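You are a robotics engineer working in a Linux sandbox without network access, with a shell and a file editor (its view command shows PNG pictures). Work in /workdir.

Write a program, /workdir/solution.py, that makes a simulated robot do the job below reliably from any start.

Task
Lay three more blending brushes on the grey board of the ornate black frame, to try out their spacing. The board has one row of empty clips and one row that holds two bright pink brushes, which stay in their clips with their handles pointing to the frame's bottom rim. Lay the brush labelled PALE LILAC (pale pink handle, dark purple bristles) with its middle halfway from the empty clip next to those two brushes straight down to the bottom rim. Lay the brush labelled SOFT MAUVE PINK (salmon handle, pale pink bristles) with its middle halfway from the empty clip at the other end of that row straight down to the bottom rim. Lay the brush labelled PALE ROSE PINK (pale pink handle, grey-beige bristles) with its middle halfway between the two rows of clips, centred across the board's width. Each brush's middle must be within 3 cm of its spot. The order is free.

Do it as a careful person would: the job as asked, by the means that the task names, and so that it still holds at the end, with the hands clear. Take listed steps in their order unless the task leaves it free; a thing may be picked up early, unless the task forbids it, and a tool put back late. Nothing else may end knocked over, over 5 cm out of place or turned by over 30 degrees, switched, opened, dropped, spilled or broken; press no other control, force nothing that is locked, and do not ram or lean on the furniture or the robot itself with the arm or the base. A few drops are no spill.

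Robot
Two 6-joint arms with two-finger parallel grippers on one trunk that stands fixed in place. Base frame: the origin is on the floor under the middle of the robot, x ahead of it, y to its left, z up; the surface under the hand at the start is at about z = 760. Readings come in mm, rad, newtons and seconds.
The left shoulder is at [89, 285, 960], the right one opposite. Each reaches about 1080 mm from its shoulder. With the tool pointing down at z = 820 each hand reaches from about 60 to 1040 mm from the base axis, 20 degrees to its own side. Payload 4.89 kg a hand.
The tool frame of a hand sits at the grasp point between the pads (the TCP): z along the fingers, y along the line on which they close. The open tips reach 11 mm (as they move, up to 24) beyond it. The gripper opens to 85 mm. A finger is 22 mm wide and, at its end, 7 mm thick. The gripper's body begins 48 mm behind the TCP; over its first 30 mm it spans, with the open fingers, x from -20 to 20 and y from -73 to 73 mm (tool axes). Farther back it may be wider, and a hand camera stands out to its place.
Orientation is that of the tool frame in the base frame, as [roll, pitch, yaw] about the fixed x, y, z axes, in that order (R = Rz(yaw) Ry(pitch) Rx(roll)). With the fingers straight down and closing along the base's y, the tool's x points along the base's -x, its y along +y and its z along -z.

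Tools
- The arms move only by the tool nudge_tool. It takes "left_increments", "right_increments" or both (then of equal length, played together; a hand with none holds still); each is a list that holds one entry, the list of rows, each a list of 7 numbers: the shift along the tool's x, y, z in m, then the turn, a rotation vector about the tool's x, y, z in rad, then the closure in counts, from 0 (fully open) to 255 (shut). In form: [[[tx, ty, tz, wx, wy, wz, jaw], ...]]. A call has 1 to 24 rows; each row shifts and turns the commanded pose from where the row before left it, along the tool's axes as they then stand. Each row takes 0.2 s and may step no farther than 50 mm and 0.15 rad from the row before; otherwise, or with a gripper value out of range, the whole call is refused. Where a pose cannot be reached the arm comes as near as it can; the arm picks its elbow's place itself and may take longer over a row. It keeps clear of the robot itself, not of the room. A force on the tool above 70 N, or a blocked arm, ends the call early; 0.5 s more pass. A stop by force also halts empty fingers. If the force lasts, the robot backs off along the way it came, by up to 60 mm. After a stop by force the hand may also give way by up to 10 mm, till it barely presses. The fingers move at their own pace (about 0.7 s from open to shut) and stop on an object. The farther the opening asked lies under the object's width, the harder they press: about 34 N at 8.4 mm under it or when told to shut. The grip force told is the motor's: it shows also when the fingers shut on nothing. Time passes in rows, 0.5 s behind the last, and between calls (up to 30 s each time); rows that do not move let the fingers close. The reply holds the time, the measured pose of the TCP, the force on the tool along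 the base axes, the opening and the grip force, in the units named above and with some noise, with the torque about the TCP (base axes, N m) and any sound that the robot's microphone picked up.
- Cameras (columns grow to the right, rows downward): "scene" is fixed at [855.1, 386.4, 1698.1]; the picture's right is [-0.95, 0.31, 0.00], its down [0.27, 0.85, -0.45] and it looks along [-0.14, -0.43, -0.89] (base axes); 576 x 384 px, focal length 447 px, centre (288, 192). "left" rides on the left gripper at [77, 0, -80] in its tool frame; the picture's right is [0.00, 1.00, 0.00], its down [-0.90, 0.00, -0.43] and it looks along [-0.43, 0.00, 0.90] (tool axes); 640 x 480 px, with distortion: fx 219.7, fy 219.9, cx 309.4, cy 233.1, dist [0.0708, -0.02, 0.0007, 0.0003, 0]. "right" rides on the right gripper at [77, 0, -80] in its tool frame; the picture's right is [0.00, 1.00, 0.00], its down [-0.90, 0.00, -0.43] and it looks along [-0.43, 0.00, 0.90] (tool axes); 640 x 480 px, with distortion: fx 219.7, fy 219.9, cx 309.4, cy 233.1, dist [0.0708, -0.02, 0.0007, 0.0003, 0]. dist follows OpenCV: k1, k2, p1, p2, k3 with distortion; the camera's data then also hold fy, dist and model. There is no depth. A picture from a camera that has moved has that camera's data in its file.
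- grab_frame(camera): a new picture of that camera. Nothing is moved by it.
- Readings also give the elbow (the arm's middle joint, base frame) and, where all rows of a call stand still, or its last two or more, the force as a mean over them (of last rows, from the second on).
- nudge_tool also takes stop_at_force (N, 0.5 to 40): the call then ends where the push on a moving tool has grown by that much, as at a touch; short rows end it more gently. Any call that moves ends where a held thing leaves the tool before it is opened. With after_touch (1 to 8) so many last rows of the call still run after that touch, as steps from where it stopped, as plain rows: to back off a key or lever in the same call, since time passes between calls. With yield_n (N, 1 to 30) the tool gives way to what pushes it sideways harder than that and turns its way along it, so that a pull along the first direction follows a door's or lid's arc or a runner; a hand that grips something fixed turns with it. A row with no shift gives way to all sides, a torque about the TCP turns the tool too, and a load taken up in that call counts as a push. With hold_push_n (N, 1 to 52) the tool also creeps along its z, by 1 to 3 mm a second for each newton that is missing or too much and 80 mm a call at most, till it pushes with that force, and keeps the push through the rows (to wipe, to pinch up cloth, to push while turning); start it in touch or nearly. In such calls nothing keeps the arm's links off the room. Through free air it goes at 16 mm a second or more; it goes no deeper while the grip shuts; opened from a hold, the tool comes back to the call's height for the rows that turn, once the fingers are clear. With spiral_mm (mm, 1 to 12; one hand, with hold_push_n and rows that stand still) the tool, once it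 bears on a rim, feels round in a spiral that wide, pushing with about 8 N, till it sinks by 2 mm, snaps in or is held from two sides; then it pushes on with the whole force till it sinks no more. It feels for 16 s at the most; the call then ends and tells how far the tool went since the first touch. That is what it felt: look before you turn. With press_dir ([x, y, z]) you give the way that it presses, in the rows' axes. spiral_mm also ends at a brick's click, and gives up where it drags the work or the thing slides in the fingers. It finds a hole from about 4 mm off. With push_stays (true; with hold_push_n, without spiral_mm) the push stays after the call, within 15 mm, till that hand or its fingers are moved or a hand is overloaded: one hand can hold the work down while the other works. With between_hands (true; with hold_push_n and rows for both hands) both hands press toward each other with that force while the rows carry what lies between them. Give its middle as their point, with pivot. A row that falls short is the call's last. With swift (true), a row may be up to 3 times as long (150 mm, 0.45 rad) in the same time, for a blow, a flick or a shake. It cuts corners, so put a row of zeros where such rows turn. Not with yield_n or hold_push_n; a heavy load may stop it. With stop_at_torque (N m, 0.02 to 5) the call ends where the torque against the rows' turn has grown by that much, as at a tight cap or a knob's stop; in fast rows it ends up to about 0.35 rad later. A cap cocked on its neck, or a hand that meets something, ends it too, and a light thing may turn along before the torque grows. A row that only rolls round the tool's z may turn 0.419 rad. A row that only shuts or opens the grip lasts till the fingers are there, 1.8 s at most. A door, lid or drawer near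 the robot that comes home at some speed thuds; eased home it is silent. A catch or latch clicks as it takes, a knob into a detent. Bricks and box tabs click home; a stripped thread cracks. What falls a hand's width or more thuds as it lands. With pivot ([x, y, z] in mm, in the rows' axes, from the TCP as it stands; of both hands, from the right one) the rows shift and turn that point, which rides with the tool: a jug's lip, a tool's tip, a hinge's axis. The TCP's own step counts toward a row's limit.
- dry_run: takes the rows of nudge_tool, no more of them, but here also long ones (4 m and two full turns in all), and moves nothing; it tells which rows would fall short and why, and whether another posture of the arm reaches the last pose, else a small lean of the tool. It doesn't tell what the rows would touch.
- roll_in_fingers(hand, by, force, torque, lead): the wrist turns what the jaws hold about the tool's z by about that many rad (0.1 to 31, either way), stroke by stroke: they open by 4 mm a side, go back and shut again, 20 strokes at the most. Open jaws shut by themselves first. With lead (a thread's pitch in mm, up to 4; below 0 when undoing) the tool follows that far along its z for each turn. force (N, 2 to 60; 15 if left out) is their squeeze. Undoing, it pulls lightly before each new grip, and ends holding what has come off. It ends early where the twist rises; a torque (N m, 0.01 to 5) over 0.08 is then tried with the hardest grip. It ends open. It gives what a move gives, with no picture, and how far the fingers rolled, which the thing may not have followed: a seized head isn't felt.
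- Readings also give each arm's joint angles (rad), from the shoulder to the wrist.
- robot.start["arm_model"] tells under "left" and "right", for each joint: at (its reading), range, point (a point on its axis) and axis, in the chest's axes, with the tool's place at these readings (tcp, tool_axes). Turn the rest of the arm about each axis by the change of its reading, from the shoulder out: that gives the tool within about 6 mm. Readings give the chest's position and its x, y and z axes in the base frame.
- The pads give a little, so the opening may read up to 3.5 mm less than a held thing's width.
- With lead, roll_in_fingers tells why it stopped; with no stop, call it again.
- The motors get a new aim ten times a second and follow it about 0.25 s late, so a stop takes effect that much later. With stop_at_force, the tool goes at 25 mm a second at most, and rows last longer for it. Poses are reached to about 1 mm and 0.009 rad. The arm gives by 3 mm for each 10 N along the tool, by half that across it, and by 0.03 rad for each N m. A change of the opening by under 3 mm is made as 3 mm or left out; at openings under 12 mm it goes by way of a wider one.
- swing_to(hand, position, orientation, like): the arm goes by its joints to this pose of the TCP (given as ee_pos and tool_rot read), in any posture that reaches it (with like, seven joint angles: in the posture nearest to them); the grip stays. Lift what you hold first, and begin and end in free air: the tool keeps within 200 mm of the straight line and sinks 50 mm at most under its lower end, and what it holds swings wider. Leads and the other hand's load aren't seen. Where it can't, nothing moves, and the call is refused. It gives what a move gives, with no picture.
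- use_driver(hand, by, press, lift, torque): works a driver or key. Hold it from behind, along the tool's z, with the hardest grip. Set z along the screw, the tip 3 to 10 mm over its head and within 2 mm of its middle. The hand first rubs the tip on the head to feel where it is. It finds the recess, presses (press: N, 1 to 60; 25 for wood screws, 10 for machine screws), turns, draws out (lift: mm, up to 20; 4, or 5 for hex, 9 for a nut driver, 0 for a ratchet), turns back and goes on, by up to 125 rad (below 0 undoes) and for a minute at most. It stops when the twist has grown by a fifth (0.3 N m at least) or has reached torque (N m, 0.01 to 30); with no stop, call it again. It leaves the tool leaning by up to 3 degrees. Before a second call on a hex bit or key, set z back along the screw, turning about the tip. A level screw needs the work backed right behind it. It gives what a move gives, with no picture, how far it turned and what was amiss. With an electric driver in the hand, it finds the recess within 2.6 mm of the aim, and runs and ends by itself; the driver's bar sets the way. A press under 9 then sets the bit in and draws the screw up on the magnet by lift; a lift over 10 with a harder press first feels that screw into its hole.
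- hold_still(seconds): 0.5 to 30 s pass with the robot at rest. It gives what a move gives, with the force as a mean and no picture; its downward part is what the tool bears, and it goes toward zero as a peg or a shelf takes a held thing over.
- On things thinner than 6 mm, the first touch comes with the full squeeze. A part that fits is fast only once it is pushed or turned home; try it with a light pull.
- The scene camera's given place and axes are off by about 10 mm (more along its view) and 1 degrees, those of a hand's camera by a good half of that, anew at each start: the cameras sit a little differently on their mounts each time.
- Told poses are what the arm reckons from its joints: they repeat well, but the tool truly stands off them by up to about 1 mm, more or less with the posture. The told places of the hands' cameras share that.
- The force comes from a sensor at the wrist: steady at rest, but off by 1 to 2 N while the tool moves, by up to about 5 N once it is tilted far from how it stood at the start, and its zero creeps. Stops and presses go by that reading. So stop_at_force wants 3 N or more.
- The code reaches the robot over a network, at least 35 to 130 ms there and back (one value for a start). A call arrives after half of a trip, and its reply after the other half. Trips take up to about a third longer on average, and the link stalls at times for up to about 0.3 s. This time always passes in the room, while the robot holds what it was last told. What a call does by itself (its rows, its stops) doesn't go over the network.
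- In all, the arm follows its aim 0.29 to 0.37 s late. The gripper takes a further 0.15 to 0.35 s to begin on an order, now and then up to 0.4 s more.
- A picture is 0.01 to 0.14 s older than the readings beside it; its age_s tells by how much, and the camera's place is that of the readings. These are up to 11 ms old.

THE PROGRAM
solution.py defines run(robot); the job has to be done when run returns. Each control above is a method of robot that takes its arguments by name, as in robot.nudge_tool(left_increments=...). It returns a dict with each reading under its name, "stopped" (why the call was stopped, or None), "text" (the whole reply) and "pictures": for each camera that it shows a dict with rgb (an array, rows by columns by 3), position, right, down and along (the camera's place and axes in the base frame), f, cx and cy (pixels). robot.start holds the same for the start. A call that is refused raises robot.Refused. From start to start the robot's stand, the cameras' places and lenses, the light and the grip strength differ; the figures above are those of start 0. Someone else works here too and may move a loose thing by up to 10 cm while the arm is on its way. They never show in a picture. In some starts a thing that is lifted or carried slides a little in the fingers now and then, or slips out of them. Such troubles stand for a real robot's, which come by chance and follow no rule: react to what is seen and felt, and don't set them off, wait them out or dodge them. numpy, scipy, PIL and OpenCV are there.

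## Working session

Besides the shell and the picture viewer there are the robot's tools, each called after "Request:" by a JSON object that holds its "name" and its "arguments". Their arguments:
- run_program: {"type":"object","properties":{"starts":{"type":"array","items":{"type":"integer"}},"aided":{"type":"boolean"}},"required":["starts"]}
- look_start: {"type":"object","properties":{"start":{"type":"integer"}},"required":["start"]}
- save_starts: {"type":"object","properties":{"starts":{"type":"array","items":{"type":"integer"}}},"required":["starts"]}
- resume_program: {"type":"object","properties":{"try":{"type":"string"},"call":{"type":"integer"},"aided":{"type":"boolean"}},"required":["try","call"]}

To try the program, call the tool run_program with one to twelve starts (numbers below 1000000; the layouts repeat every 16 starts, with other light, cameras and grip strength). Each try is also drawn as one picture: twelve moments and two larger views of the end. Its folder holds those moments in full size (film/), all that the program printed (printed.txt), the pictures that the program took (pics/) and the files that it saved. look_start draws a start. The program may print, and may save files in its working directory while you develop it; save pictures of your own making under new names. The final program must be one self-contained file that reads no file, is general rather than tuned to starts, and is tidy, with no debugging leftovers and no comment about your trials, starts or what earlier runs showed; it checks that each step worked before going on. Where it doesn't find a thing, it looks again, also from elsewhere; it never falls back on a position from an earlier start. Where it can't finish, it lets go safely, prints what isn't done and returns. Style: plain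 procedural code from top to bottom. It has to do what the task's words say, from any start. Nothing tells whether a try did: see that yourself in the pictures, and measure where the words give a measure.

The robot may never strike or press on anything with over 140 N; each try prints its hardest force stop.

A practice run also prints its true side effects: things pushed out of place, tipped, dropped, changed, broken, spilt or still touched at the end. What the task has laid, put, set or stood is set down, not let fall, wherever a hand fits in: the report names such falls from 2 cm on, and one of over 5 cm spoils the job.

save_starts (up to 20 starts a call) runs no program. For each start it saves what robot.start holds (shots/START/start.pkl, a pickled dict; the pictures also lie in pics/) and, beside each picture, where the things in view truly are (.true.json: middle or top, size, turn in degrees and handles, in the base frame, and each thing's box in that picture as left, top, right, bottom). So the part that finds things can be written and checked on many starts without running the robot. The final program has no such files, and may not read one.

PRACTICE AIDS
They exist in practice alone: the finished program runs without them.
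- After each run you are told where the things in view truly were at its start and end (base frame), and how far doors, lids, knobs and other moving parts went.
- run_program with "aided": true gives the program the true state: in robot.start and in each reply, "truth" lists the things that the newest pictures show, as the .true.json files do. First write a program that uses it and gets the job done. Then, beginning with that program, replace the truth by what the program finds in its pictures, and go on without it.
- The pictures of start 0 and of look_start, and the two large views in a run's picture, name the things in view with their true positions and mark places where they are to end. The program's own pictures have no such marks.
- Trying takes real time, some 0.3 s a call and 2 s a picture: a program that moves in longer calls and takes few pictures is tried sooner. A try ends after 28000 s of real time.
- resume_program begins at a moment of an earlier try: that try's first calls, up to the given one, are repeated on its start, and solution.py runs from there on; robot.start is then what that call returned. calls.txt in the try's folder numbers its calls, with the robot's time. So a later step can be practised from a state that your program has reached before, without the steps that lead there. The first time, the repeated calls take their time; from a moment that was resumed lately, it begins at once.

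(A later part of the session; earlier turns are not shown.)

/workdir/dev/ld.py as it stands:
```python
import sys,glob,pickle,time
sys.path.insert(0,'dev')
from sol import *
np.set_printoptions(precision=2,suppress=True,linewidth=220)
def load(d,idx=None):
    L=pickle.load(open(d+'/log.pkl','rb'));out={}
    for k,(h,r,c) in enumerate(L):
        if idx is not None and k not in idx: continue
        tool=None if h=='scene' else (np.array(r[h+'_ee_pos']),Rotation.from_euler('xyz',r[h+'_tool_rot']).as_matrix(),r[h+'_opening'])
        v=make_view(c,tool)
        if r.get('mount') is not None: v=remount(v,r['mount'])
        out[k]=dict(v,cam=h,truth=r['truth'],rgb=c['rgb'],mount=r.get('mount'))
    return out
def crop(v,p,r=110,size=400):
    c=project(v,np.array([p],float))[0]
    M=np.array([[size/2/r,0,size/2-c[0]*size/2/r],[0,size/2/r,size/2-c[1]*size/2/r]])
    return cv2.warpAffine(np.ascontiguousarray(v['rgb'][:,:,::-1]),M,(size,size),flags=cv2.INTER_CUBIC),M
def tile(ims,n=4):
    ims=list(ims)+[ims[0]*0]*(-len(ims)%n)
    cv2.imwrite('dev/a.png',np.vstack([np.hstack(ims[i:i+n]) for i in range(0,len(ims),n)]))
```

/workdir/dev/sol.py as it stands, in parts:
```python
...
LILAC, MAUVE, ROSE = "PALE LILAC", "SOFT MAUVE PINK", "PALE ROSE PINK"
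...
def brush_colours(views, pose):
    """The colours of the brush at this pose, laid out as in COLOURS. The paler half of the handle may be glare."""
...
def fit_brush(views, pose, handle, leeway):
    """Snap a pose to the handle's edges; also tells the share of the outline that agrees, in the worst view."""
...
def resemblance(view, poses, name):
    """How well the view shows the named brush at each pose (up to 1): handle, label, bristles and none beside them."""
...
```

Request:
{"name": "run_program", "arguments": {"starts": [13,16,19,20], "aided": true}}

```text
start 13: the program ran to its end; ended at 664 s after 367 calls; force stops 0; side effects: none; picture: runs/010_start13/film.png
truly, at the start (base frame, mm): blending brush middle [825.0, -229.0, 772.0], turned 9.0 degrees; fourth lower clip space top [846.0, -32.0, 769.0], turned -90.0 degrees; blending brush middle [866.0, 226.0, 772.0], turned -11.0 degrees; board middle top [995.0, -10.0, 769.0], turned -90.0 degrees; blending brush middle [878.0, 269.0, 772.0], turned 8.0 degrees; lower board space top [845.0, 30.0, 769.0], turned -90.0 degrees; blending brush middle [828.0, -294.0, 772.0], turned -1.0 degrees; blending brush middle [837.0, -260.0, 772.0], turned -5.0 degrees; blending brush middle [826.0, -323.0, 772.0], turned 1.0 degrees; blending brush middle [829.0, -353.0, 772.0], turned 5.0 degrees; blending brush middle [822.0, -379.0, 772.0], turned 4.0 degrees; label strip middle [692.0, -487.0, 760.0], its own corners [[695.0, -451.0, 761.0], [680.0, -522.0, 761.0], [689.0, -524.0, 761.0], [704.0, -452.0, 761.0]], 100% lying open; label strip middle [724.0, -502.0, 761.0], its own corners [[715.0, -468.0, 762.0], [724.0, -537.0, 762.0], [733.0, -536.0, 762.0], [724.0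, -467.0, 762.0]], 100% lying open; label strip middle [752.0, -491.0, 761.0], its own corners [[753.0, -456.0, 762.0], [742.0, -525.0, 763.0], [751.0, -526.0, 763.0], [762.0, -457.0, 762.0]], 100% lying open; blending brush middle [844.0, -403.0, 772.0], turned 7.0 degrees; blending brush middle [872.0, -105.0, 781.0], turned -1.0 degrees
truly, at the end (base frame, mm): blending brush middle [869.0, -31.0, 781.0], turned 18.0 degrees; fourth lower clip space top [846.0, -33.0, 769.0], turned -90.0 degrees; blending brush middle [985.0, -12.0, 781.0], turned -33.0 degrees; board middle top [995.0, -11.0, 769.0], turned -90.0 degrees; blending brush middle [870.0, 73.0, 781.0], turned -19.0 degrees; lower board space top [845.0, 29.0, 769.0], turned -90.0 degrees; label strip middle [692.0, -487.0, 760.0], its own corners [[695.0, -451.0, 761.0], [680.0, -522.0, 761.0], [689.0, -524.0, 761.0], [704.0, -452.0, 761.0]], 100% lying open; label strip middle [724.0, -502.0, 761.0], its own corners [[715.0, -468.0, 762.0], [724.0, -537.0, 762.0], [733.0, -536.0, 762.0], [724.0, -467.0, 762.0]], 100% lying open; label strip middle [752.0, -491.0, 761.0], its own corners [[753.0, -456.0, 762.0], [742.0, -525.0, 763.0], [751.0, -526.0, 763.0], [762.0, -457.0, 762.0]], 100% lying open; label strip middle [780.0, -513.0, 760.0], its own corners [[766.0, -478.0, 761.0], [785.0, -551.0, 761.0], [793.0, -548.0, 761.0], [775.0, -476.0, 761.0]], 100% lying open; blank card middle [800.0, 465.0, 760.0], turned -86.0 degrees; label strip middle [812.0, -506.0, 761.0], its own corners [[791.0, -475.0, 761.0], [825.0, -542.0, 761.0], [833.0, -538.0, 761.0], [799.0, -471.0, 761.0]], 100% lying open; blending brush middle [822.0, -379.0, 772.0], turned 4.0 degrees; blending brush middle [829.0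, -353.0, 772.0], turned 5.0 degrees; loose clip tongue middle [730.0, -648.0, 771.0], turned to -0.0 degrees (shut 0.0, open 28.0); blending brush middle [826.0, -323.0, 772.0], turned 1.0 degrees
truly, parts that move: loose clip tongue turns from 0 (shut) to 28 (open) degrees: -0 at the start, -0 to -0 on the way, -0 at the end; loose clip tongue turns from 0 (shut) to 28 (open) degrees: -0 at the start, -0 to -0 on the way, -0 at the end; first lower clip tongue turns from 0 (shut) to 28 (open) degrees: -0 at the start, -0 to -0 on the way, -0 at the end; second lower clip tongue turns from 0 (shut) to 28 (open) degrees: -0 at the start, -0 to -0 on the way, -0 at the end; loose clip tongue turns from 0 (shut) to 28 (open) degrees: -0 at the start, -0 to -0 on the way, -0 at the end; third lower clip tongue turns from 0 (shut) to 28 (open) degrees: -0 at the start, -0 to -0 on the way, -0 at the end; first upper clip tongue turns from 0 (shut) to 28 (open) degrees: -0 at the start, -0 to -0 on the way, -0 at the end; second upper clip tongue turns from 0 (shut) to 28 (open) degrees: -0 at the start, -0 to -0 on the way, -0 at the end
PALE ROSE PINK slipped out of the fingers; looking for it.
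SOFT MAUVE PINK slipped out of the fingers; looking for it.
SOFT MAUVE PINK slipped out of the fingers; looking for it.
PALE LILAC slipped out of the fingers; looking for it.
PALE ROSE PINK lies flat on the board, 2 mm from its spot.
SOFT MAUVE PINK lies flat on the board, 20 mm from its spot.
PALE LILAC lies flat on the board, 17 mm from its spot.
cpu 262 pics 128

start 16: the program ran to its end; ended at 249 s after 156 calls; force stops 0; side effects: none; picture: runs/010_start16/film.png
truly, at the start (base frame, mm): blending brush middle [775.0, -229.0, 772.0], turned 9.0 degrees; fourth lower clip space top [796.0, -32.0, 769.0], turned -90.0 degrees; blending brush middle [816.0, 226.0, 772.0], turned -11.0 degrees; board middle top [945.0, -10.0, 769.0], turned -90.0 degrees; blending brush middle [828.0, 269.0, 772.0], turned 8.0 degrees; lower board space top [795.0, 30.0, 769.0], turned -90.0 degrees; blending brush middle [787.0, -260.0, 772.0], turned -5.0 degrees; blending brush middle [822.0, -105.0, 781.0], turned -1.0 degrees; blending brush middle [778.0, -294.0, 772.0], turned -1.0 degrees; sixth lower clip tongue middle [854.0, -108.0, 776.0], turned to -0.0 degrees (shut 0.0, open 28.0); blending brush middle [776.0, -323.0, 772.0], turned 1.0 degrees; blending brush middle [829.0, -70.0, 781.0], turned 2.0 degrees; fifth lower clip tongue middle [857.0, -71.0, 776.0], turned to -0.0 degrees (shut 0.0, open 28.0); blending brush middle [779.0, -353.0, 772.0], turned 5.0 degrees; fourth lower clip tongue middle [856.0, -34.0, 776.0], turned to -0.0 degrees (shut 0.0, open 28.0); blending brush middle [772.0, -379.0, 772.0], turned 4.0 degrees
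truly, at the end (base frame, mm): blending brush middle [821.0, -29.0, 781.0], turned 19.0 degrees; fourth lower clip space top [796.0, -31.0, 769.0], turned -90.0 degrees; blending brush middle [931.0, -10.0, 781.0], turned -36.0 degrees; board middle top [945.0, -10.0, 769.0], turned -90.0 degrees; blending brush middle [821.0, 79.0, 781.0], turned -19.0 degrees; lower board space top [795.0, 31.0, 769.0], turned -90.0 degrees; label strip middle [642.0, -487.0, 760.0], its own corners [[645.0, -451.0, 761.0], [630.0, -522.0, 761.0], [639.0, -524.0, 761.0], [654.0, -452.0, 761.0]], 100% lying open; label strip middle [674.0, -502.0, 761.0], its own corners [[665.0, -468.0, 762.0], [674.0, -537.0, 762.0], [683.0, -536.0, 762.0], [674.0, -467.0, 762.0]], 100% lying open; label strip middle [702.0, -491.0, 761.0], its own corners [[703.0, -456.0, 762.0], [692.0, -525.0, 763.0], [701.0, -526.0, 763.0], [712.0, -457.0, 762.0]], 100% lying open; blank card middle [750.0, 465.0, 760.0], turned -86.0 degrees; label strip middle [730.0, -513.0, 760.0], its own corners [[716.0, -478.0, 761.0], [735.0, -551.0, 761.0], [743.0, -548.0, 761.0], [725.0, -476.0, 761.0]], 100% lying open; label strip middle [762.0, -506.0, 761.0], its own corners [[741.0, -475.0, 761.0], [775.0, -542.0, 761.0], [783.0, -537.0, 761.0], [749.0, -471.0, 761.0]], 100% lying open; blending brush middle [772.0, -379.0, 772.0], turned 4.0 degrees; blending brush middle [779.0, -353.0, 772.0], turned 5.0 degrees; blending brush middle [776.0, -323.0, 772.0], turned 1.0 degrees; loose clip tongue middle [707.0, -617.0, 771.0], turned to -0.0 degrees (shut 0.0, open 28.0)
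truly, parts that move: sixth lower clip tongue turns from 0 (shut) to 28 (open) degrees: -0 at the start, -0 to -0 on the way, -0 at the end; fifth lower clip tongue turns from 0 (shut) to 28 (open) degrees: -0 at the start, -0 to 0.3 on the way, 0.2 at the end; fourth lower clip tongue turns from 0 (shut) to 28 (open) degrees: -0 at the start, -0 to -0 on the way, -0 at the end; loose clip tongue turns from 0 (shut) to 28 (open) degrees: -0 at the start, -0 to -0 on the way, -0 at the end; first lower clip tongue turns from 0 (shut) to 28 (open) degrees: -0 at the start, -0 to -0 on the way, -0 at the end; second lower clip tongue turns from 0 (shut) to 28 (open) degrees: -0 at the start, -0 to -0 on the way, -0 at the end; first upper clip tongue turns from 0 (shut) to 28 (open) degrees: -0 at the start, -0 to -0 on the way, -0 at the end; third lower clip tongue turns from 0 (shut) to 28 (open) degrees: -0 at the start, -0 to -0 on the way, -0 at the end
PALE ROSE PINK slipped out of the fingers; looking for it.
SOFT MAUVE PINK slipped out of the fingers; looking for it.
PALE LILAC slipped out of the fingers; looking for it.
PALE ROSE PINK lies flat on the board, 3 mm from its spot.
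SOFT MAUVE PINK lies flat on the board, 20 mm from its spot.
PALE LILAC lies flat on the board, 19 mm from its spot.
cpu 53 pics 54

start 19: the program ran to its end; ended at 262 s after 162 calls; force stops 0; side effects: none; picture: runs/010_start19/film.png
truly, at the start (base frame, mm): blending brush middle [775.0, -229.0, 772.0], turned 9.0 degrees; fourth lower clip space top [796.0, -32.0, 769.0], turned -90.0 degrees; blending brush middle [816.0, 226.0, 772.0], turned -11.0 degrees; board middle top [945.0, -10.0, 769.0], turned -90.0 degrees; blending brush middle [828.0, 269.0, 772.0], turned 8.0 degrees; lower board space top [795.0, 30.0, 769.0], turned -90.0 degrees; blending brush middle [824.0, 305.0, 772.0], turned -1.0 degrees; blending brush middle [778.0, -294.0, 772.0], turned -1.0 degrees; blending brush middle [821.0, 342.0, 772.0], turned -1.0 degrees; blending brush middle [776.0, -323.0, 772.0], turned 1.0 degrees; blending brush middle [787.0, -260.0, 772.0], turned -5.0 degrees; label strip middle [642.0, -487.0, 760.0], its own corners [[645.0, -451.0, 761.0], [630.0, -522.0, 761.0], [639.0, -524.0, 761.0], [654.0, -452.0, 761.0]], 100% lying open; blending brush middle [779.0, -353.0, 772.0], turned 5.0 degrees; blending brush middle [772.0, -379.0, 772.0], turned 4.0 degrees; blank card middle [750.0, 465.0, 760.0], turned -86.0 degrees; first lower clip tongue middle [854.0, 84.0, 776.0], turned to -0.0 degrees (shut 0.0, open 28.0)
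truly, at the end (base frame, mm): blending brush middle [820.0, -30.0, 781.0], turned 17.0 degrees; fourth lower clip space top [796.0, -32.0, 769.0], turned -90.0 degrees; blending brush middle [931.0, -13.0, 775.0], turned -35.0 degrees; board middle top [945.0, -10.0, 769.0], turned -90.0 degrees; blending brush middle [820.0, 78.0, 781.0], turned -21.0 degrees; lower board space top [795.0, 30.0, 769.0], turned -90.0 degrees; label strip middle [642.0, -487.0, 760.0], its own corners [[645.0, -451.0, 761.0], [630.0, -522.0, 761.0], [639.0, -524.0, 761.0], [654.0, -452.0, 761.0]], 100% lying open; label strip middle [674.0, -502.0, 761.0], its own corners [[665.0, -468.0, 762.0], [674.0, -537.0, 762.0], [683.0, -536.0, 762.0], [674.0, -467.0, 762.0]], 100% lying open; label strip middle [702.0, -491.0, 761.0], its own corners [[703.0, -456.0, 762.0], [692.0, -525.0, 763.0], [701.0, -526.0, 763.0], [712.0, -457.0, 762.0]], 100% lying open; blank card middle [750.0, 465.0, 760.0], turned -86.0 degrees; label strip middle [730.0, -513.0, 760.0], its own corners [[716.0, -478.0, 761.0], [735.0, -551.0, 761.0], [743.0, -548.0, 761.0], [725.0, -476.0, 761.0]], 100% lying open; label strip middle [762.0, -506.0, 761.0], its own corners [[741.0, -475.0, 761.0], [775.0, -542.0, 761.0], [783.0, -537.0, 761.0], [749.0, -471.0, 761.0]], 100% lying open; blending brush middle [772.0, -379.0, 772.0], turned 4.0 degrees; blending brush middle [779.0, -353.0, 772.0], turned 5.0 degrees; blending brush middle [776.0, -323.0, 772.0], turned 1.0 degrees; loose clip tongue middle [707.0, -617.0, 771.0], turned to -0.0 degrees (shut 0.0, open 28.0)
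truly, parts that move: first lower clip tongue turns from 0 (shut) to 28 (open) degrees: -0 at the start, -0 to -0 on the way, -0 at the end; second lower clip tongue turns from 0 (shut) to 28 (open) degrees: -0 at the start, -0 to -0 on the way, -0 at the end; third lower clip tongue turns from 0 (shut) to 28 (open) degrees: -0 at the start, -0 to -0 on the way, -0 at the end; first upper clip tongue turns from 0 (shut) to 28 (open) degrees: -0 at the start, -0 to -0 on the way, -0 at the end; fourth lower clip tongue turns from 0 (shut) to 28 (open) degrees: -0 at the start, -0 to -0 on the way, -0 at the end; second upper clip tongue turns from 0 (shut) to 28 (open) degrees: -0 at the start, -0 to -0 on the way, -0 at the end; third upper clip tongue turns from 0 (shut) to 28 (open) degrees: -0 at the start, -0 to -0 on the way, -0 at the end; fifth lower clip tongue turns from 0 (shut) to 28 (open) degrees: -0 at the start, -0 to -0 on the way, -0 at the end
PALE ROSE PINK slipped out of the fingers; looking for it.
SOFT MAUVE PINK slipped out of the fingers; looking for it.
PALE LILAC slipped out of the fingers; looking for it.
PALE ROSE PINK lies flat on the board, 4 mm from its spot.
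SOFT MAUVE PINK lies flat on the board, 20 mm from its spot.
PALE LILAC lies flat on the board, 19 mm from its spot.
cpu 64 pics 56

start 20: the program ran to its end; ended at 274 s after 165 calls; force stops 0; side effects: none; picture: runs/010_start20/film.png
truly, at the start (base frame, mm): blending brush middle [825.0, -229.0, 772.0], turned 9.0 degrees; fourth lower clip space top [846.0, -32.0, 769.0], turned -90.0 degrees; blending brush middle [866.0, 226.0, 772.0], turned -11.0 degrees; board middle top [995.0, -10.0, 769.0], turned -90.0 degrees; blending brush middle [878.0, 269.0, 772.0], turned 8.0 degrees; lower board space top [845.0, 30.0, 769.0], turned -90.0 degrees; blank card middle [800.0, 465.0, 760.0], turned -86.0 degrees; blending brush middle [874.0, 305.0, 772.0], turned -1.0 degrees; blending brush middle [871.0, 342.0, 772.0], turned -1.0 degrees; blending brush middle [828.0, -294.0, 772.0], turned -1.0 degrees; blending brush middle [837.0, -260.0, 772.0], turned -5.0 degrees; blending brush middle [826.0, -323.0, 772.0], turned 1.0 degrees; first lower clip tongue middle [904.0, 84.0, 776.0], turned to -0.0 degrees (shut 0.0, open 28.0); blending brush middle [829.0, -353.0, 772.0], turned 5.0 degrees; label strip middle [692.0, -487.0, 760.0], its own corners [[695.0, -451.0, 761.0], [680.0, -522.0, 761.0], [689.0, -524.0, 761.0], [704.0, -452.0, 761.0]], 100% lying open; blending brush middle [822.0, -379.0, 772.0], turned 4.0 degrees
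truly, at the end (base frame, mm): blending brush middle [870.0, -32.0, 781.0], turned 20.0 degrees; fourth lower clip space top [846.0, -32.0, 769.0], turned -90.0 degrees; blending brush middle [980.0, -15.0, 775.0], turned -38.0 degrees; board middle top [995.0, -10.0, 769.0], turned -90.0 degrees; blending brush middle [869.0, 78.0, 782.0], turned -22.0 degrees; lower board space top [845.0, 30.0, 769.0], turned -90.0 degrees; label strip middle [692.0, -487.0, 760.0], its own corners [[695.0, -451.0, 761.0], [680.0, -522.0, 761.0], [689.0, -524.0, 761.0], [704.0, -452.0, 761.0]], 100% lying open; label strip middle [724.0, -502.0, 761.0], its own corners [[715.0, -468.0, 762.0], [724.0, -537.0, 762.0], [733.0, -536.0, 762.0], [724.0, -467.0, 762.0]], 100% lying open; label strip middle [752.0, -491.0, 761.0], its own corners [[753.0, -456.0, 762.0], [742.0, -525.0, 763.0], [751.0, -526.0, 763.0], [762.0, -457.0, 762.0]], 100% lying open; label strip middle [780.0, -513.0, 760.0], its own corners [[766.0, -478.0, 761.0], [785.0, -551.0, 761.0], [793.0, -548.0, 761.0], [775.0, -476.0, 761.0]], 100% lying open; blank card middle [800.0, 465.0, 760.0], turned -86.0 degrees; label strip middle [812.0, -506.0, 761.0], its own corners [[791.0, -475.0, 761.0], [825.0, -542.0, 761.0], [833.0, -538.0, 761.0], [799.0, -471.0, 761.0]], 100% lying open; blending brush middle [822.0, -379.0, 772.0], turned 4.0 degrees; adhesive clip middle [757.0, -618.0, 765.0], turned -78.0 degrees; loose clip tongue middle [730.0, -648.0, 771.0], turned to -0.0 degrees (shut 0.0, open 28.0); blending brush middle [829.0, -353.0, 772.0], turned 5.0 degrees
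truly, parts that move: first lower clip tongue turns from 0 (shut) to 28 (open) degrees: -0 at the start, -0 to -0 on the way, -0 at the end; loose clip tongue turns from 0 (shut) to 28 (open) degrees: -0 at the start, -0 to -0 on the way, -0 at the end; second lower clip tongue turns from 0 (shut) to 28 (open) degrees: -0 at the start, -0 to -0 on the way, -0 at the end; third lower clip tongue turns from 0 (shut) to 28 (open) degrees: -0 at the start, -0 to -0 on the way, -0 at the end; first upper clip tongue turns from 0 (shut) to 28 (open) degrees: -0 at the start, -0 to -0 on the way, -0 at the end; second upper clip tongue turns from 0 (shut) to 28 (open) degrees: -0 at the start, -0 to -0 on the way, -0 at the end; fourth lower clip tongue turns from 0 (shut) to 28 (open) degrees: -0 at the start, -0 to -0 on the way, -0 at the end; sixth lower clip tongue turns from 0 (shut) to 28 (open) degrees: -0 at the start, -0 to -0 on the way, -0 at the end
PALE ROSE PINK slipped out of the fingers; looking for it.
SOFT MAUVE PINK slipped out of the fingers; looking for it.
PALE LILAC slipped out of the fingers; looking for it.
PALE ROSE PINK lies flat on the board, 5 mm from its spot.
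SOFT MAUVE PINK lies flat on the board, 19 mm from its spot.
PALE LILAC lies flat on the board, 19 mm from its spot.
cpu 78 pics 57
```

```bash
cd /workdir; cp dev/p1.py dev/p1_v3.py; cp dev/p2.py dev/p2_v3.py; python3 dev/sh.py runs/010_start13 | cut -c1-170 | grep -v "off_spot"
```

```text
== runs/010_start13
  pink ['771.6', '771.5']
40.2 measure_brush(ro) -> [866.1 225.8 766.8 -0.20 0.01 0.00] | T 866,226,772/-11/0 pic 10 n 11 
     grasp  {0 22.6 760.0 0.45 0.44 0.00}
50.9 pick_up(ro) -> [-1.48 -0.00 22.4] | T 866,226,772/-11/0 pic 12 n 2  0.94 1.00 785.5
DROP f=-0.00 lean=0.5
63.0 measure_brush(ro) -> [843.8 237.8 768.6 -0.01 -0.01 0.00] | T 843,238,772/0/0 pic 14 n 2 
     grasp  {0 22.6 765.6 0.43 0.44 0.00}
73.8 pick_up(ro) -> [-0.62 -0.00 23.3] | T 843,238,772/0/0 pic 16 n 2  0.95 0.97
81.7 carry_and_lay(ro) -> [984.1 -10.2 777.7 -0.57 0.00 -0.00] | T 984,-11,811/-34/1 pic 17 n 1 o=12.8 0.78 798.5
87.4 measure_brush(ro) -> [985.2 -11.3 775.1 -0.57 -0.03 0.00] | T 985,-12,781/-33/0 pic 19 n 2 
     grasp  {-18 28.4 769.0 0.40 0.44 0.00}
93.2 measure_brush(ma) -> [878.6 271.4 771.5 0.04 -0.01 0.00] | T 878,271,772/3/0 pic 21 n 2 
     grasp  {0 22.6 760.0 -0.01 0.00 0.00}
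103.0 pick_up(ma) -> [0.33 -0.00 17.1] | T 878,271,772/3/0 pic 23 n 2  0.97 0.95
DROP f=0.99 lean=-0.0
114.1 measure_brush(ma) -> [873.4 98.0 781.9 0.14 0.10 -2.83] | T 873,100,776/8/155 pic 25 n 2  1.00
     grasp  {0 22.6 769.0 0.10 0.00 0.49}
128.6 pick_up(ma) -> [-0.94 -0.00 18.5] | T 873,100,776/8/155 pic 27 n 2  1.00 1.00
135.7 carry_and_lay(ma) -> [870.9 74.4 780.7 -0.34 -0.01 -2.65] | T 870,79,801/-20/155 pic 28 n 1 o=11.6 1.00 796.7
142.0 measure_brush(ma) -> [875.1 84.4 783.7 -0.26 0.13 3.00] | T 875,83,775/-15/173 pic 30 n 2  1.00
     grasp  {0 22.6 769.0 0.13 0.00 -0.49}
156.6 pick_up(ma) -> [-0.75 0.00 19.3] | T 875,83,775/-15/173 pic 32 n 2  1.00 0.95
STOP stopped in row 2 (hand): the held thing the tool; the commanded pose is now the measured one
159.1 carry_and_lay(ma) -> [873.9 83.6 808.0 -0.27 0.13 3.14] | T 875,83,775/-15/173 pic 32 n 0 o=23.1
164.4 measure_brush(ma) -> [877.3 85.9 783.0 -0.22 0.11 3.06] | T 877,86,775/-12/173 pic 34 n 2  1.00
     grasp  {0 22.6 769.0 0.11 0.00 -0.49}
179.1 pick_up(ma) -> [0.26 -0.00 17.9] | T 877,86,775/-12/173 pic 36 n 2  1.00 1.00
185.2 carry_and_lay(ma) -> [870.7 74.2 782.7 -0.33 0.00 2.65] | T 871,76,800/-19/180 pic 37 n 1 o=12.4 1.00 798.7
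191.4 measure_brush(ma) -> [870.2 74.9 785.2 -0.27 0.13 2.69] | T 870,72,776/-15/153 pic 39 n 2  1.00
     grasp  {0 22.6 769.0 0.13 0.00 -0.49}
191.4 lies_flat() -> False
206.0 pick_up(ma) -> [-0.49 -0.00 21.0] | T 870,72,776/-15/153 pic 41 n 2  1.00 1.00
212.3 carry_and_lay(ma) -> [871.2 74.9 783.7 -0.33 -0.01 1.09] | T 869,71,804/-16/105 pic 42 n 1 o=7.1 0.84 802.3
218.6 measure_brush(ma) -> [867.1 75.0 778.3 -0.25 0.01 0.00] | T 868,75,781/-14/0 pic 44 n 2 
     grasp  {0 22.6 769.0 0.01 0.00 0.00}
218.6 lies_flat() -> False
227.6 pick_up(ma) -> [-0.86 -0.00 17.0] | T 868,75,781/-14/0 pic 46 n 2  0.99 1.00
233.2 carry_and_lay(ma) -> [871.1 74.1 778.0 -0.34 0.00 -0.01] | T 871,76,811/-19/1 pic 47 n 1 o=12.8 1.00 795.0
238.8 measure_brush(ma) -> [870.6 75.0 776.2 -0.33 0.00 0.00] | T 870,74,781/-19/1 pic 49 n 2 
     grasp  {0 22.6 769.0 0.00 0.00 0.00}
  pink ['773.3', '773.1']
275.6 measure_brush(li) -> [825.5 -229.1 763.0 0.15 -0.04 0.00] | T 825,-229,772/9/0 pic 60 n 11 
     grasp  {6 20.2 759.8 -0.04 0.00 0.00}
286.0 pick_up(li) -> [6.4 -0.00 22.7] | T 825,-229,772/9/0 pic 62 n 2  0.95 0.72 784.4
DROP f=0.63 lean=-0.5
298.2 measure_brush(li) -> [861.1 -114.1 779.4 0.40 -0.03 0.00] | T 861,-114,786/24/9 pic 64 n 2 
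     grasp  {0 22.6 776.4 -0.03 0.00 0.00}
308.2 pick_up(li) -> missed | T 860,-114,786/23/10 pic 66 n 2  0.84 0.97 802.7
314.2 measure_brush(li) -> [861.3 -114.5 778.3 0.40 -0.03 0.00] | T 861,-115,786/24/9 pic 68 n 2 
     grasp  {12 18.2 774.9 0.15 0.17 0.00}
321.4 pick_up(li) -> missed | T 861,-115,786/24/9 pic 69 n 1  0.82 803.7
325.4 measure_brush(li) -> [861.1 -113.5 779.5 0.41 -0.01 0.21] | T 861,-115,786/24/9 pic 71 n 2  0.78
     grasp  {-8 25.7 776.6 -0.01 0.00 0.00}
339.2 pick_up(li) -> missed | T 861,-115,786/24/9 pic 72 n 1  0.83 803.0
343.3 measure_brush(li) -> [861.0 -113.4 779.0 0.41 -0.01 0.25] | T 861,-114,786/23/9 pic 74 n 2  0.78
     grasp  {-18 28.4 776.3 -0.01 0.00 0.00}
357.5 pick_up(li) -> missed | T 861,-114,786/23/9 pic 75 n 1  0.84 803.2
361.5 measure_brush(li) -> [861.1 -113.4 777.8 0.40 -0.02 0.25] | T 861,-114,786/23/10 pic 77 n 2  0.82
     grasp  {-28 29.6 775.5 -0.02 0.00 0.00}
376.4 pick_up(li) -> missed | T 861,-114,786/23/10 pic 78 n 1  0.91 803.0
379.9 measure_brush(li) -> [861.4 -113.9 777.8 0.40 -0.04 0.00] | T 861,-114,786/23/10 pic 80 n 2 
     grasp  {-48 29.8 776.5 -0.04 0.00 0.00}
390.1 pick_up(li) -> missed | T 861,-115,786/24/10 pic 82 n 2  0.88 0.93 802.7
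396.1 measure_brush(li) -> [863.7 -114.6 780.6 0.40 0.01 0.03] | T 863,-114,786/23/4 pic 84 n 2  0.84
     grasp  {-38 29.8 777.3 0.01 0.00 0.00}
413.1 pick_up(li) -> missed | T 863,-114,786/23/3 pic 86 n 2  0.95 0.92 802.6
418.4 measure_brush(li) -> [863.6 -110.3 777.1 0.34 0.02 -0.44] | T 863,-108,785/20/23 pic 88 n 2  0.66
     grasp  {12 18.2 774.4 0.20 0.17 0.00}
432.9 pick_up(li) -> missed | T 863,-108,785/20/23 pic 89 n 1  0.75 804.2
437.2 measure_brush(li) -> [864.7 -111.2 778.5 0.36 0.04 -0.38] | T 864,-109,785/21/24 pic 91 n 2  0.75
     grasp  {0 22.6 775.5 0.04 0.00 0.00}
451.4 pick_up(li) -> missed | T 864,-109,785/21/24 pic 92 n 1  0.95 803.4
554.0 measure_brush(li) -> [864.7 -111.5 777.6 0.36 0.04 -0.43] | T 864,-109,785/21/26 pic 109 n 17  0.88 0.97 0.87 0.75 0.61 0.83 0.65
     grasp  {-8 25.7 774.3 0.04 0.00 0.00}
584.5 measure_brush(li) -> [863.5 -109.9 784.5 0.36 0.04 -0.55] | T 864,-109,785/21/26 pic 113 n 4  0.69 0.92
     grasp  {0 22.6 779.7 0.47 0.44 0.00}
601.0 pick_up(li) -> missed | T 863,-109,785/21/26 pic 115 n 2  0.88 0.84 804.3
606.7 measure_brush(li) -> [864.7 -111.0 781.1 0.33 0.08 0.13] | T 864,-112,785/18/3 pic 117 n 2  0.75
     grasp  {12 18.2 778.8 0.48 0.44 0.00}
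623.0 pick_up(li) -> missed | T 864,-112,785/18/3 pic 119 n 2  0.90 0.75 804.1
628.1 measure_brush(li) -> [865.1 -110.9 780.3 0.33 0.08 0.08] | T 865,-112,785/19/3 pic 121 n 2  0.77
     grasp  {-8 25.7 776.7 0.40 0.31 0.00}
644.1 pick_up(li) -> [-7.6 0.00 28.0] | T 865,-111,785/19/3 pic 123 n 2  0.88 0.83 802.2
650.0 carry_and_lay(li) -> [870.4 -29.8 775.7 0.30 0.00 0.00] | T 869,-30,809/17/2 pic 124 n 1 o=13.6 0.98 799.9
655.7 measure_brush(li) -> [868.8 -30.7 776.4 0.32 -0.02 0.00] | T 869,-31,781/18/0 pic 126 n 2 
     grasp  {0 22.6 769.0 0.15 0.17 0.00}
```

```bash
cd /workdir && cat > dev/v1.py <<'E'
from ld import *
d=sys.argv[1]; t=int(sys.argv[2]); ks=list(map(int,sys.argv[3:])); V=load(d,ks); ims=[]
for k in ks:
    v=V[k]; T=v['truth'][t]
    im,M=crop(v,T['centre'],170,560); ims.append(im)
tile(ims,3)
E
python3 dev/v1.py runs/010_start13 0 63 64 66 82 91 123; grep -n -A3 "PIC 66 \|PIC 82 \|PIC 86 \|PIC 115 \|PIC 119 " runs/010_start13/txt.txt | cut -c1-150 | grep -v fit; sed -n 1,3p runs/010_start13/calls.txt; grep -n "30[5-8]\.[0-9]" runs/010_start13/calls.txt | cut -c1-250
```

```text
175:   PIC 66 right [861.6 -112.6 803.6] o=22.8 985,-12,781/-33/0 870,74,781/-19/1 860,-114,786/23/10
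177-308.2 pick_up(right ALE LILAC) -> missed
178-   PIC 67 right [870.2 -67.3 859.4] o=85.2 985,-12,781/-33/0 870,73,781/-19/0 861,-115,786/24/9
--
225:   PIC 82 right [817.7 -131.9 803.6] o=29.9 985,-12,781/-33/0 870,73,781/-19/0 861,-115,786/24/10
227-390.1 pick_up(right ALE LILAC) -> missed
228-   PIC 83 right [901.9 -140.1 859.3] o=84.8 985,-12,781/-33/0 870,73,781/-18/0 863,-114,786/23/4
--
237:   PIC 86 right [828.5 -129.8 803.7] o=29.6 985,-12,781/-33/0 870,73,781/-18/0 863,-114,786/23/3
239-413.1 pick_up(right ALE LILAC) -> missed
240-   PIC 87 right [903.2 -140.7 858.8] o=85.2 985,-12,781/-33/0 870,73,781/-19/0 863,-108,785/20/23
--
301:   PIC 115 left [851.6 -115.3 805.2] o=23.1 985,-12,781/-33/0 870,73,781/-19/0 863,-109,785/21/26
303-601.0 pick_up(left ALE LILAC) -> missed
304-   PIC 116 left [829.9 -74.8 869.5] o=85.2 985,-12,781/-33/0 870,73,781/-19/0 864,-112,785/18/3
--
313:   PIC 119 left [864.6 -111.6 805.1] o=18.4 985,-12,781/-33/0 870,73,781/-19/0 864,-112,785/18/3
315-623.0 pick_up(left ALE LILAC) -> missed
316-   PIC 120 left [847.1 -41.6 864.7] o=84.8 985,-12,781/-33/0 870,73,781/-19/0 865,-112,785/19/3
1 1.6 s nudge_tool
2 1.7 s grab_frame
3 4.2 s nudge_tool
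203:203 305.8 s nudge_tool
204:204 306.6 s nudge_tool
205:205 306.7 s grab_frame
206:206 308.2 s nudge_tool
```

View /workdir/dev/a.png

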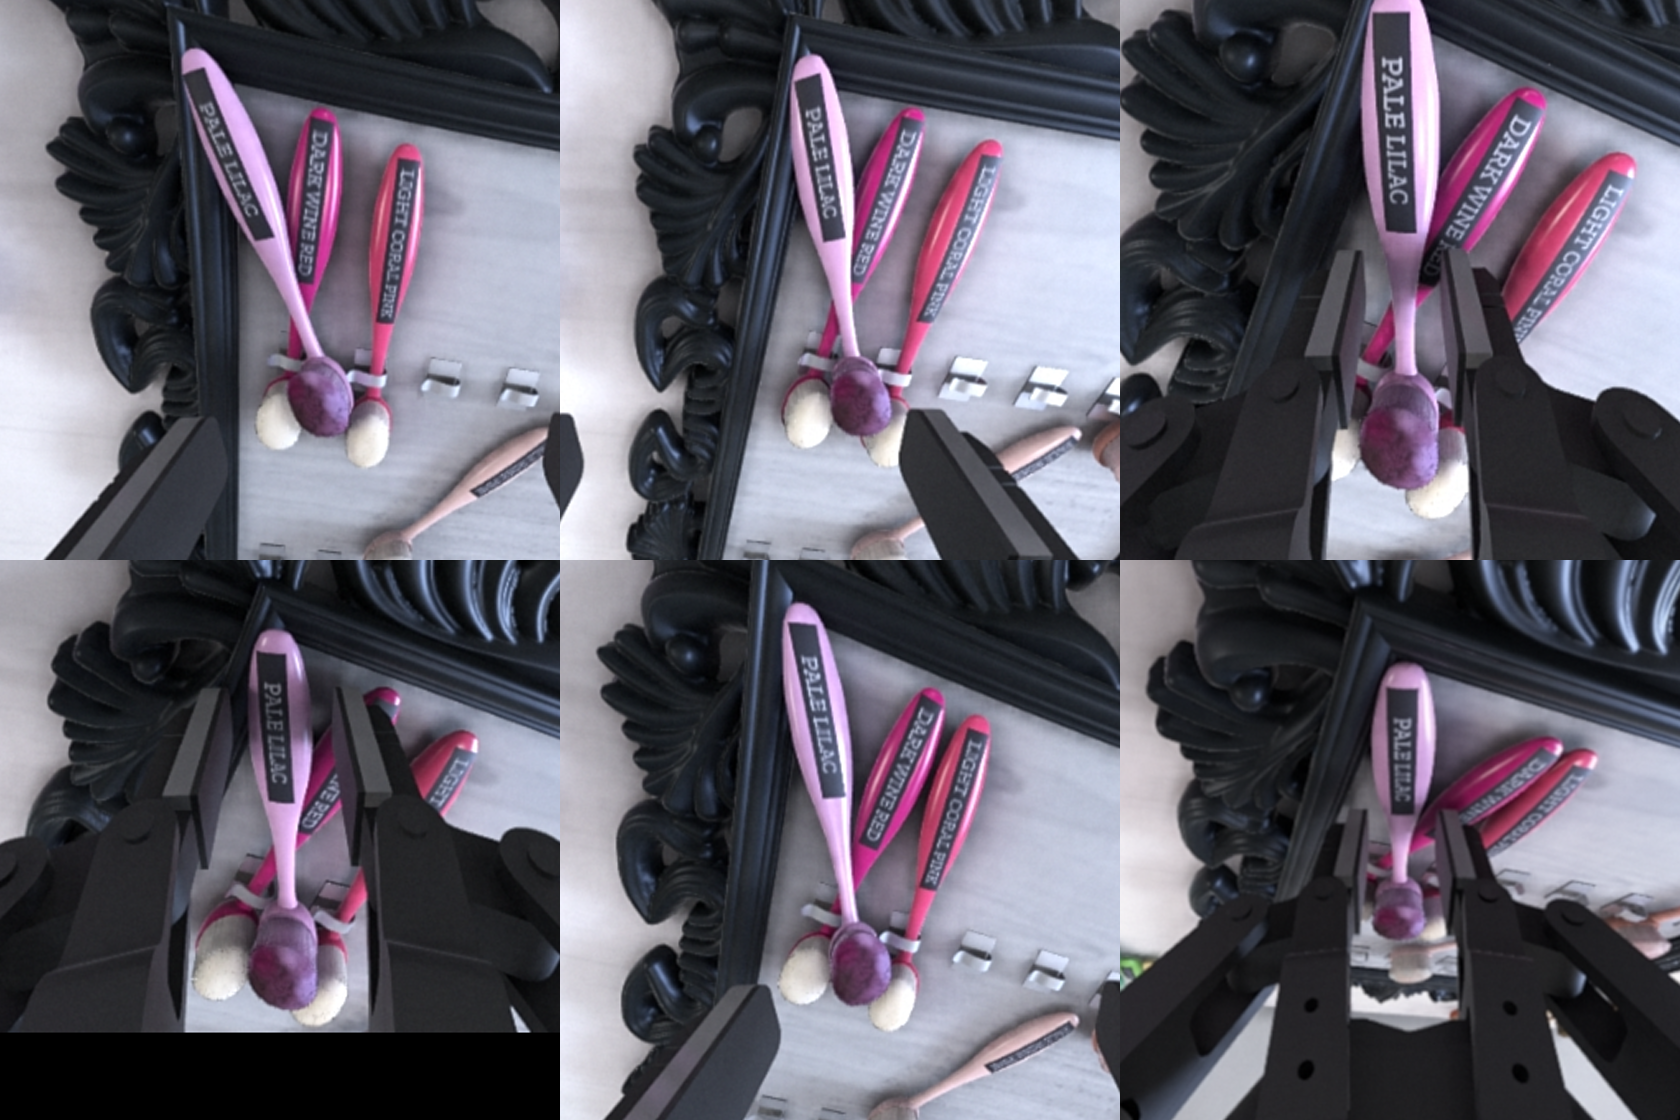

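```bash
cd /workdir && cat dev/p1_v2.py dev/p2_v2.py > dev/sol2.py && cat > dev/z1.py <<'E'
from ld import *
import sol,sol2
from multiprocessing import Pool
cv2.setNumThreads(1)
def one(d):
    V=load(d); out=[]; pics=[]
    for l in open(d+'/txt.txt'):
        if ' PIC ' in l: pics.append(int(l.split()[1]))
        if 'measure_brush' in l and 'None' not in l:
            name=ROSE if 'ROSE PINK)' in l else MAUVE if 'AUVE PINK)' in l else LILAC
            vs=[V[pics[-1]],V[pics[-2]]]; T=vs[0]['truth'][{LILAC:0,ROSE:2,MAUVE:4}[name]]
            if T['tilt']>1 or T['centre'][2] not in (772,781): continue
            p=np.r_[T['centre'][:2],T['centre'][2]-6.5,np.radians(T['yaw']),0,0]; r=[]
            for m in (sol2,sol):
                q,sh=m.fit_brush(vs,p,m.brush_colours(vs[:1],p)[:2],m.LEEWAY_FREE); r+=[q[2]-p[2],q[4]*50,sh]
            r.append(np.mean([resemblance(v,q[None],name) for v in vs]))
            out.append((d[5:],pics[-1],name[5:9],np.array(r)))
    return out
if __name__=='__main__':
    with Pool(2) as P: R=sum(P.map(one,sorted(glob.glob('runs/00[78]_*')+glob.glob('runs/01[0-9]_*')),1),[])
    A=np.array([r[3] for r in R]); print(len(A)); print(A.mean(0),A.std(0),A.min(0),A.max(0),sep='\n')
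    for r in R:
        if max(abs(r[3][0]),abs(r[3][3]))>2.4: print(*r)
E
export OMP_NUM_THREADS=1; python3 dev/z1.py; python3 dev/v1.py runs/010_start13 4 20 21 22 43 44 49
```

```text
77
[-0.36 -0.76  0.9  -0.28 -0.72  0.88  0.86]
[1.53 0.86 0.09 1.57 0.85 0.09 0.02]
[-3.49 -2.84  0.64 -3.56 -2.87  0.64  0.81]
[5.92 0.67 1.   5.87 0.64 1.   0.89]
007_start14 39 LILA [-3.49 -2.84  0.87 -3.56 -2.87  0.88  0.83]
007_start14 44 LILA [-2.6  -1.87  0.83 -2.29 -1.62  0.83  0.86]
007_start18 37 LILA [-2.4  -2.72  0.78 -2.4  -2.66  0.78  0.81]
007_start20 38 LILA [-2.68 -2.01  0.9  -2.65 -1.7   0.79  0.85]
008_start16 53 LILA [-2.85 -2.55  0.86 -2.82 -2.57  0.86  0.82]
010_start13 14 ROSE [ 1.29 -1.94  0.69  2.92 -0.42  0.69  0.84]
010_start13 21 MAUV [ 5.92 -0.39  0.97  5.87 -0.45  0.97  0.84]
010_start13 44 MAUV [3.8  0.27 0.97 3.84 0.32 0.97 0.87]
010_start13 60 LILA [-2.5  -2.02  0.81 -2.47 -2.05  0.83  0.81]
010_start16 52 LILA [-2.55 -0.86  0.92 -2.54 -0.78  0.83  0.86]
010_start20 55 LILA [-2.6  -1.02  0.64 -2.54 -1.01  0.64  0.82]
```

View /workdir/dev/a.png

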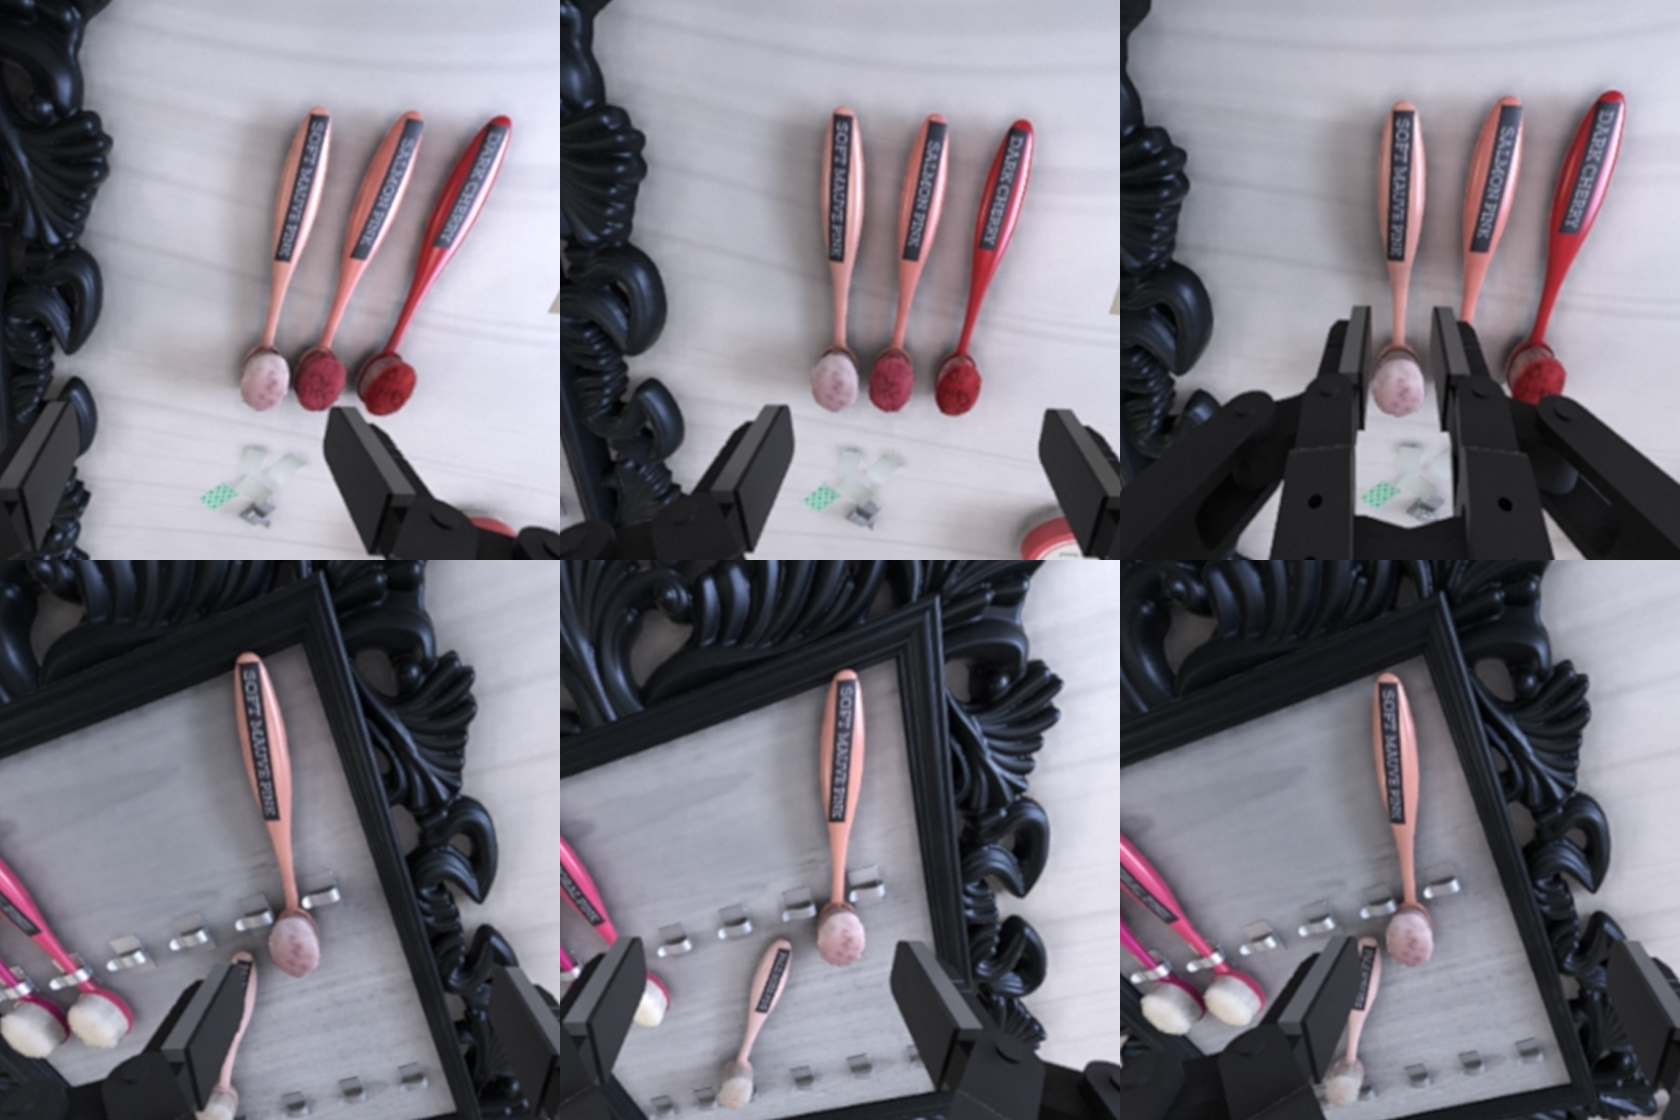

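```bash
cd /workdir && cat > dev/z2.py <<'E'
from ld import *
for d in ('runs/010_start13','runs/010_start16','runs/007_start14'):
    L=pickle.load(open(d+'/log.pkl','rb')); job=pickle.load(open(d+'/job.pkl','rb')); rows=[]
    for k,(h,r,c) in enumerate(L):
        if h=='scene': continue
        R=Rotation.from_euler('xyz',r[h+'_tool_rot']).as_matrix()
        dlt=np.array(c['position'])-r[h+'_ee_pos']-R@job['camera'][h]
        rows.append((np.linalg.norm(dlt),c.get('age_s',-1)))
        if '13' in d and k in (6,7,9,10,18,19,20,21,43,44,48,49): print(k,r[h+'_ee_pos'],r[h+'_tool_rot'],dlt,c.get('age_s'),r['truth'][4]['centre'],r['truth'][4]['yaw'])
    print(d,np.percentile(rows,[0,50,90,100],axis=0).T)
print(c.keys())
E
python3 dev/z2.py
```

```text
6 [857.0, -13.4, 869.2] [-3.14, 0.102, -3.105] [0.33 0.34 0.03] 0.095 [878.0, 269.0, 772.0] 8.0
7 [833.9, -66.8, 873.0] [3.14, 0.157, -3.102] [-0.29 -0.3  -0.15] 0.09 [878.0, 269.0, 772.0] 8.0
9 [899.7, 259.4, 861.1] [-3.138, -0.009, 2.953] [-0.19  0.36 -0.53] 0.085 [878.0, 269.0, 772.0] 8.0
10 [885.6, 181.3, 859.0] [3.133, 0.002, 2.955] [-0.12 -0.1   0.01] 0.092 [878.0, 269.0, 772.0] 8.0
18 [891.9, -13.0, 880.5] [-3.141, 0.244, 2.578] [-0.01  0.57 -0.27] 0.089 [878.0, 271.0, 772.0] 3.0
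19 [930.7, 46.2, 880.9] [-3.136, 0.236, 2.578] [-0.33  0.79 -0.51] 0.093 [878.0, 271.0, 772.0] 3.0
20 [910.7, 232.5, 860.4] [3.138, -0.002, -3.004] [-0.33  0.82  0.3 ] 0.085 [878.0, 271.0, 772.0] 3.0
21 [899.7, 312.9, 860.1] [3.142, 0.0, -3.004] [ 0.07 -0.27  0.35] 0.093 [878.0, 271.0, 772.0] 3.0
43 [909.3, 104.5, 860.1] [3.138, 0.002, 2.81] [-0.32 -0.    0.1 ] 0.101 [868.0, 75.0, 781.0] -14.0
44 [867.7, 35.4, 863.5] [-3.14, 0.04, 2.81] [-0.55  0.24  0.37] 0.086 [868.0, 75.0, 781.0] -14.0
48 [867.6, 35.2, 862.6] [3.136, 0.035, 2.808] [-0.18  0.36  0.27] 0.102 [870.0, 74.0, 781.0] -19.0
49 [893.7, 109.7, 864.3] [-3.138, 0.038, 2.807] [ 0.18  0.82 -0.29] 0.11 [870.0, 74.0, 781.0] -19.0
runs/010_start13 [[0.07 0.45 0.77 1.32]
 [0.08 0.1  0.11 0.12]]
runs/010_start16 [[0.12 0.49 0.8  1.22]
 [0.02 0.04 0.05 0.06]]
runs/007_start14 [[0.08 0.45 1.01 1.3 ]
 [0.01 0.03 0.04 0.04]]
dict_keys(['position', 'right', 'down', 'along', 'f', 'cx', 'cy', 'fy', 'dist', 'model', 'age_s', 'rgb'])
```

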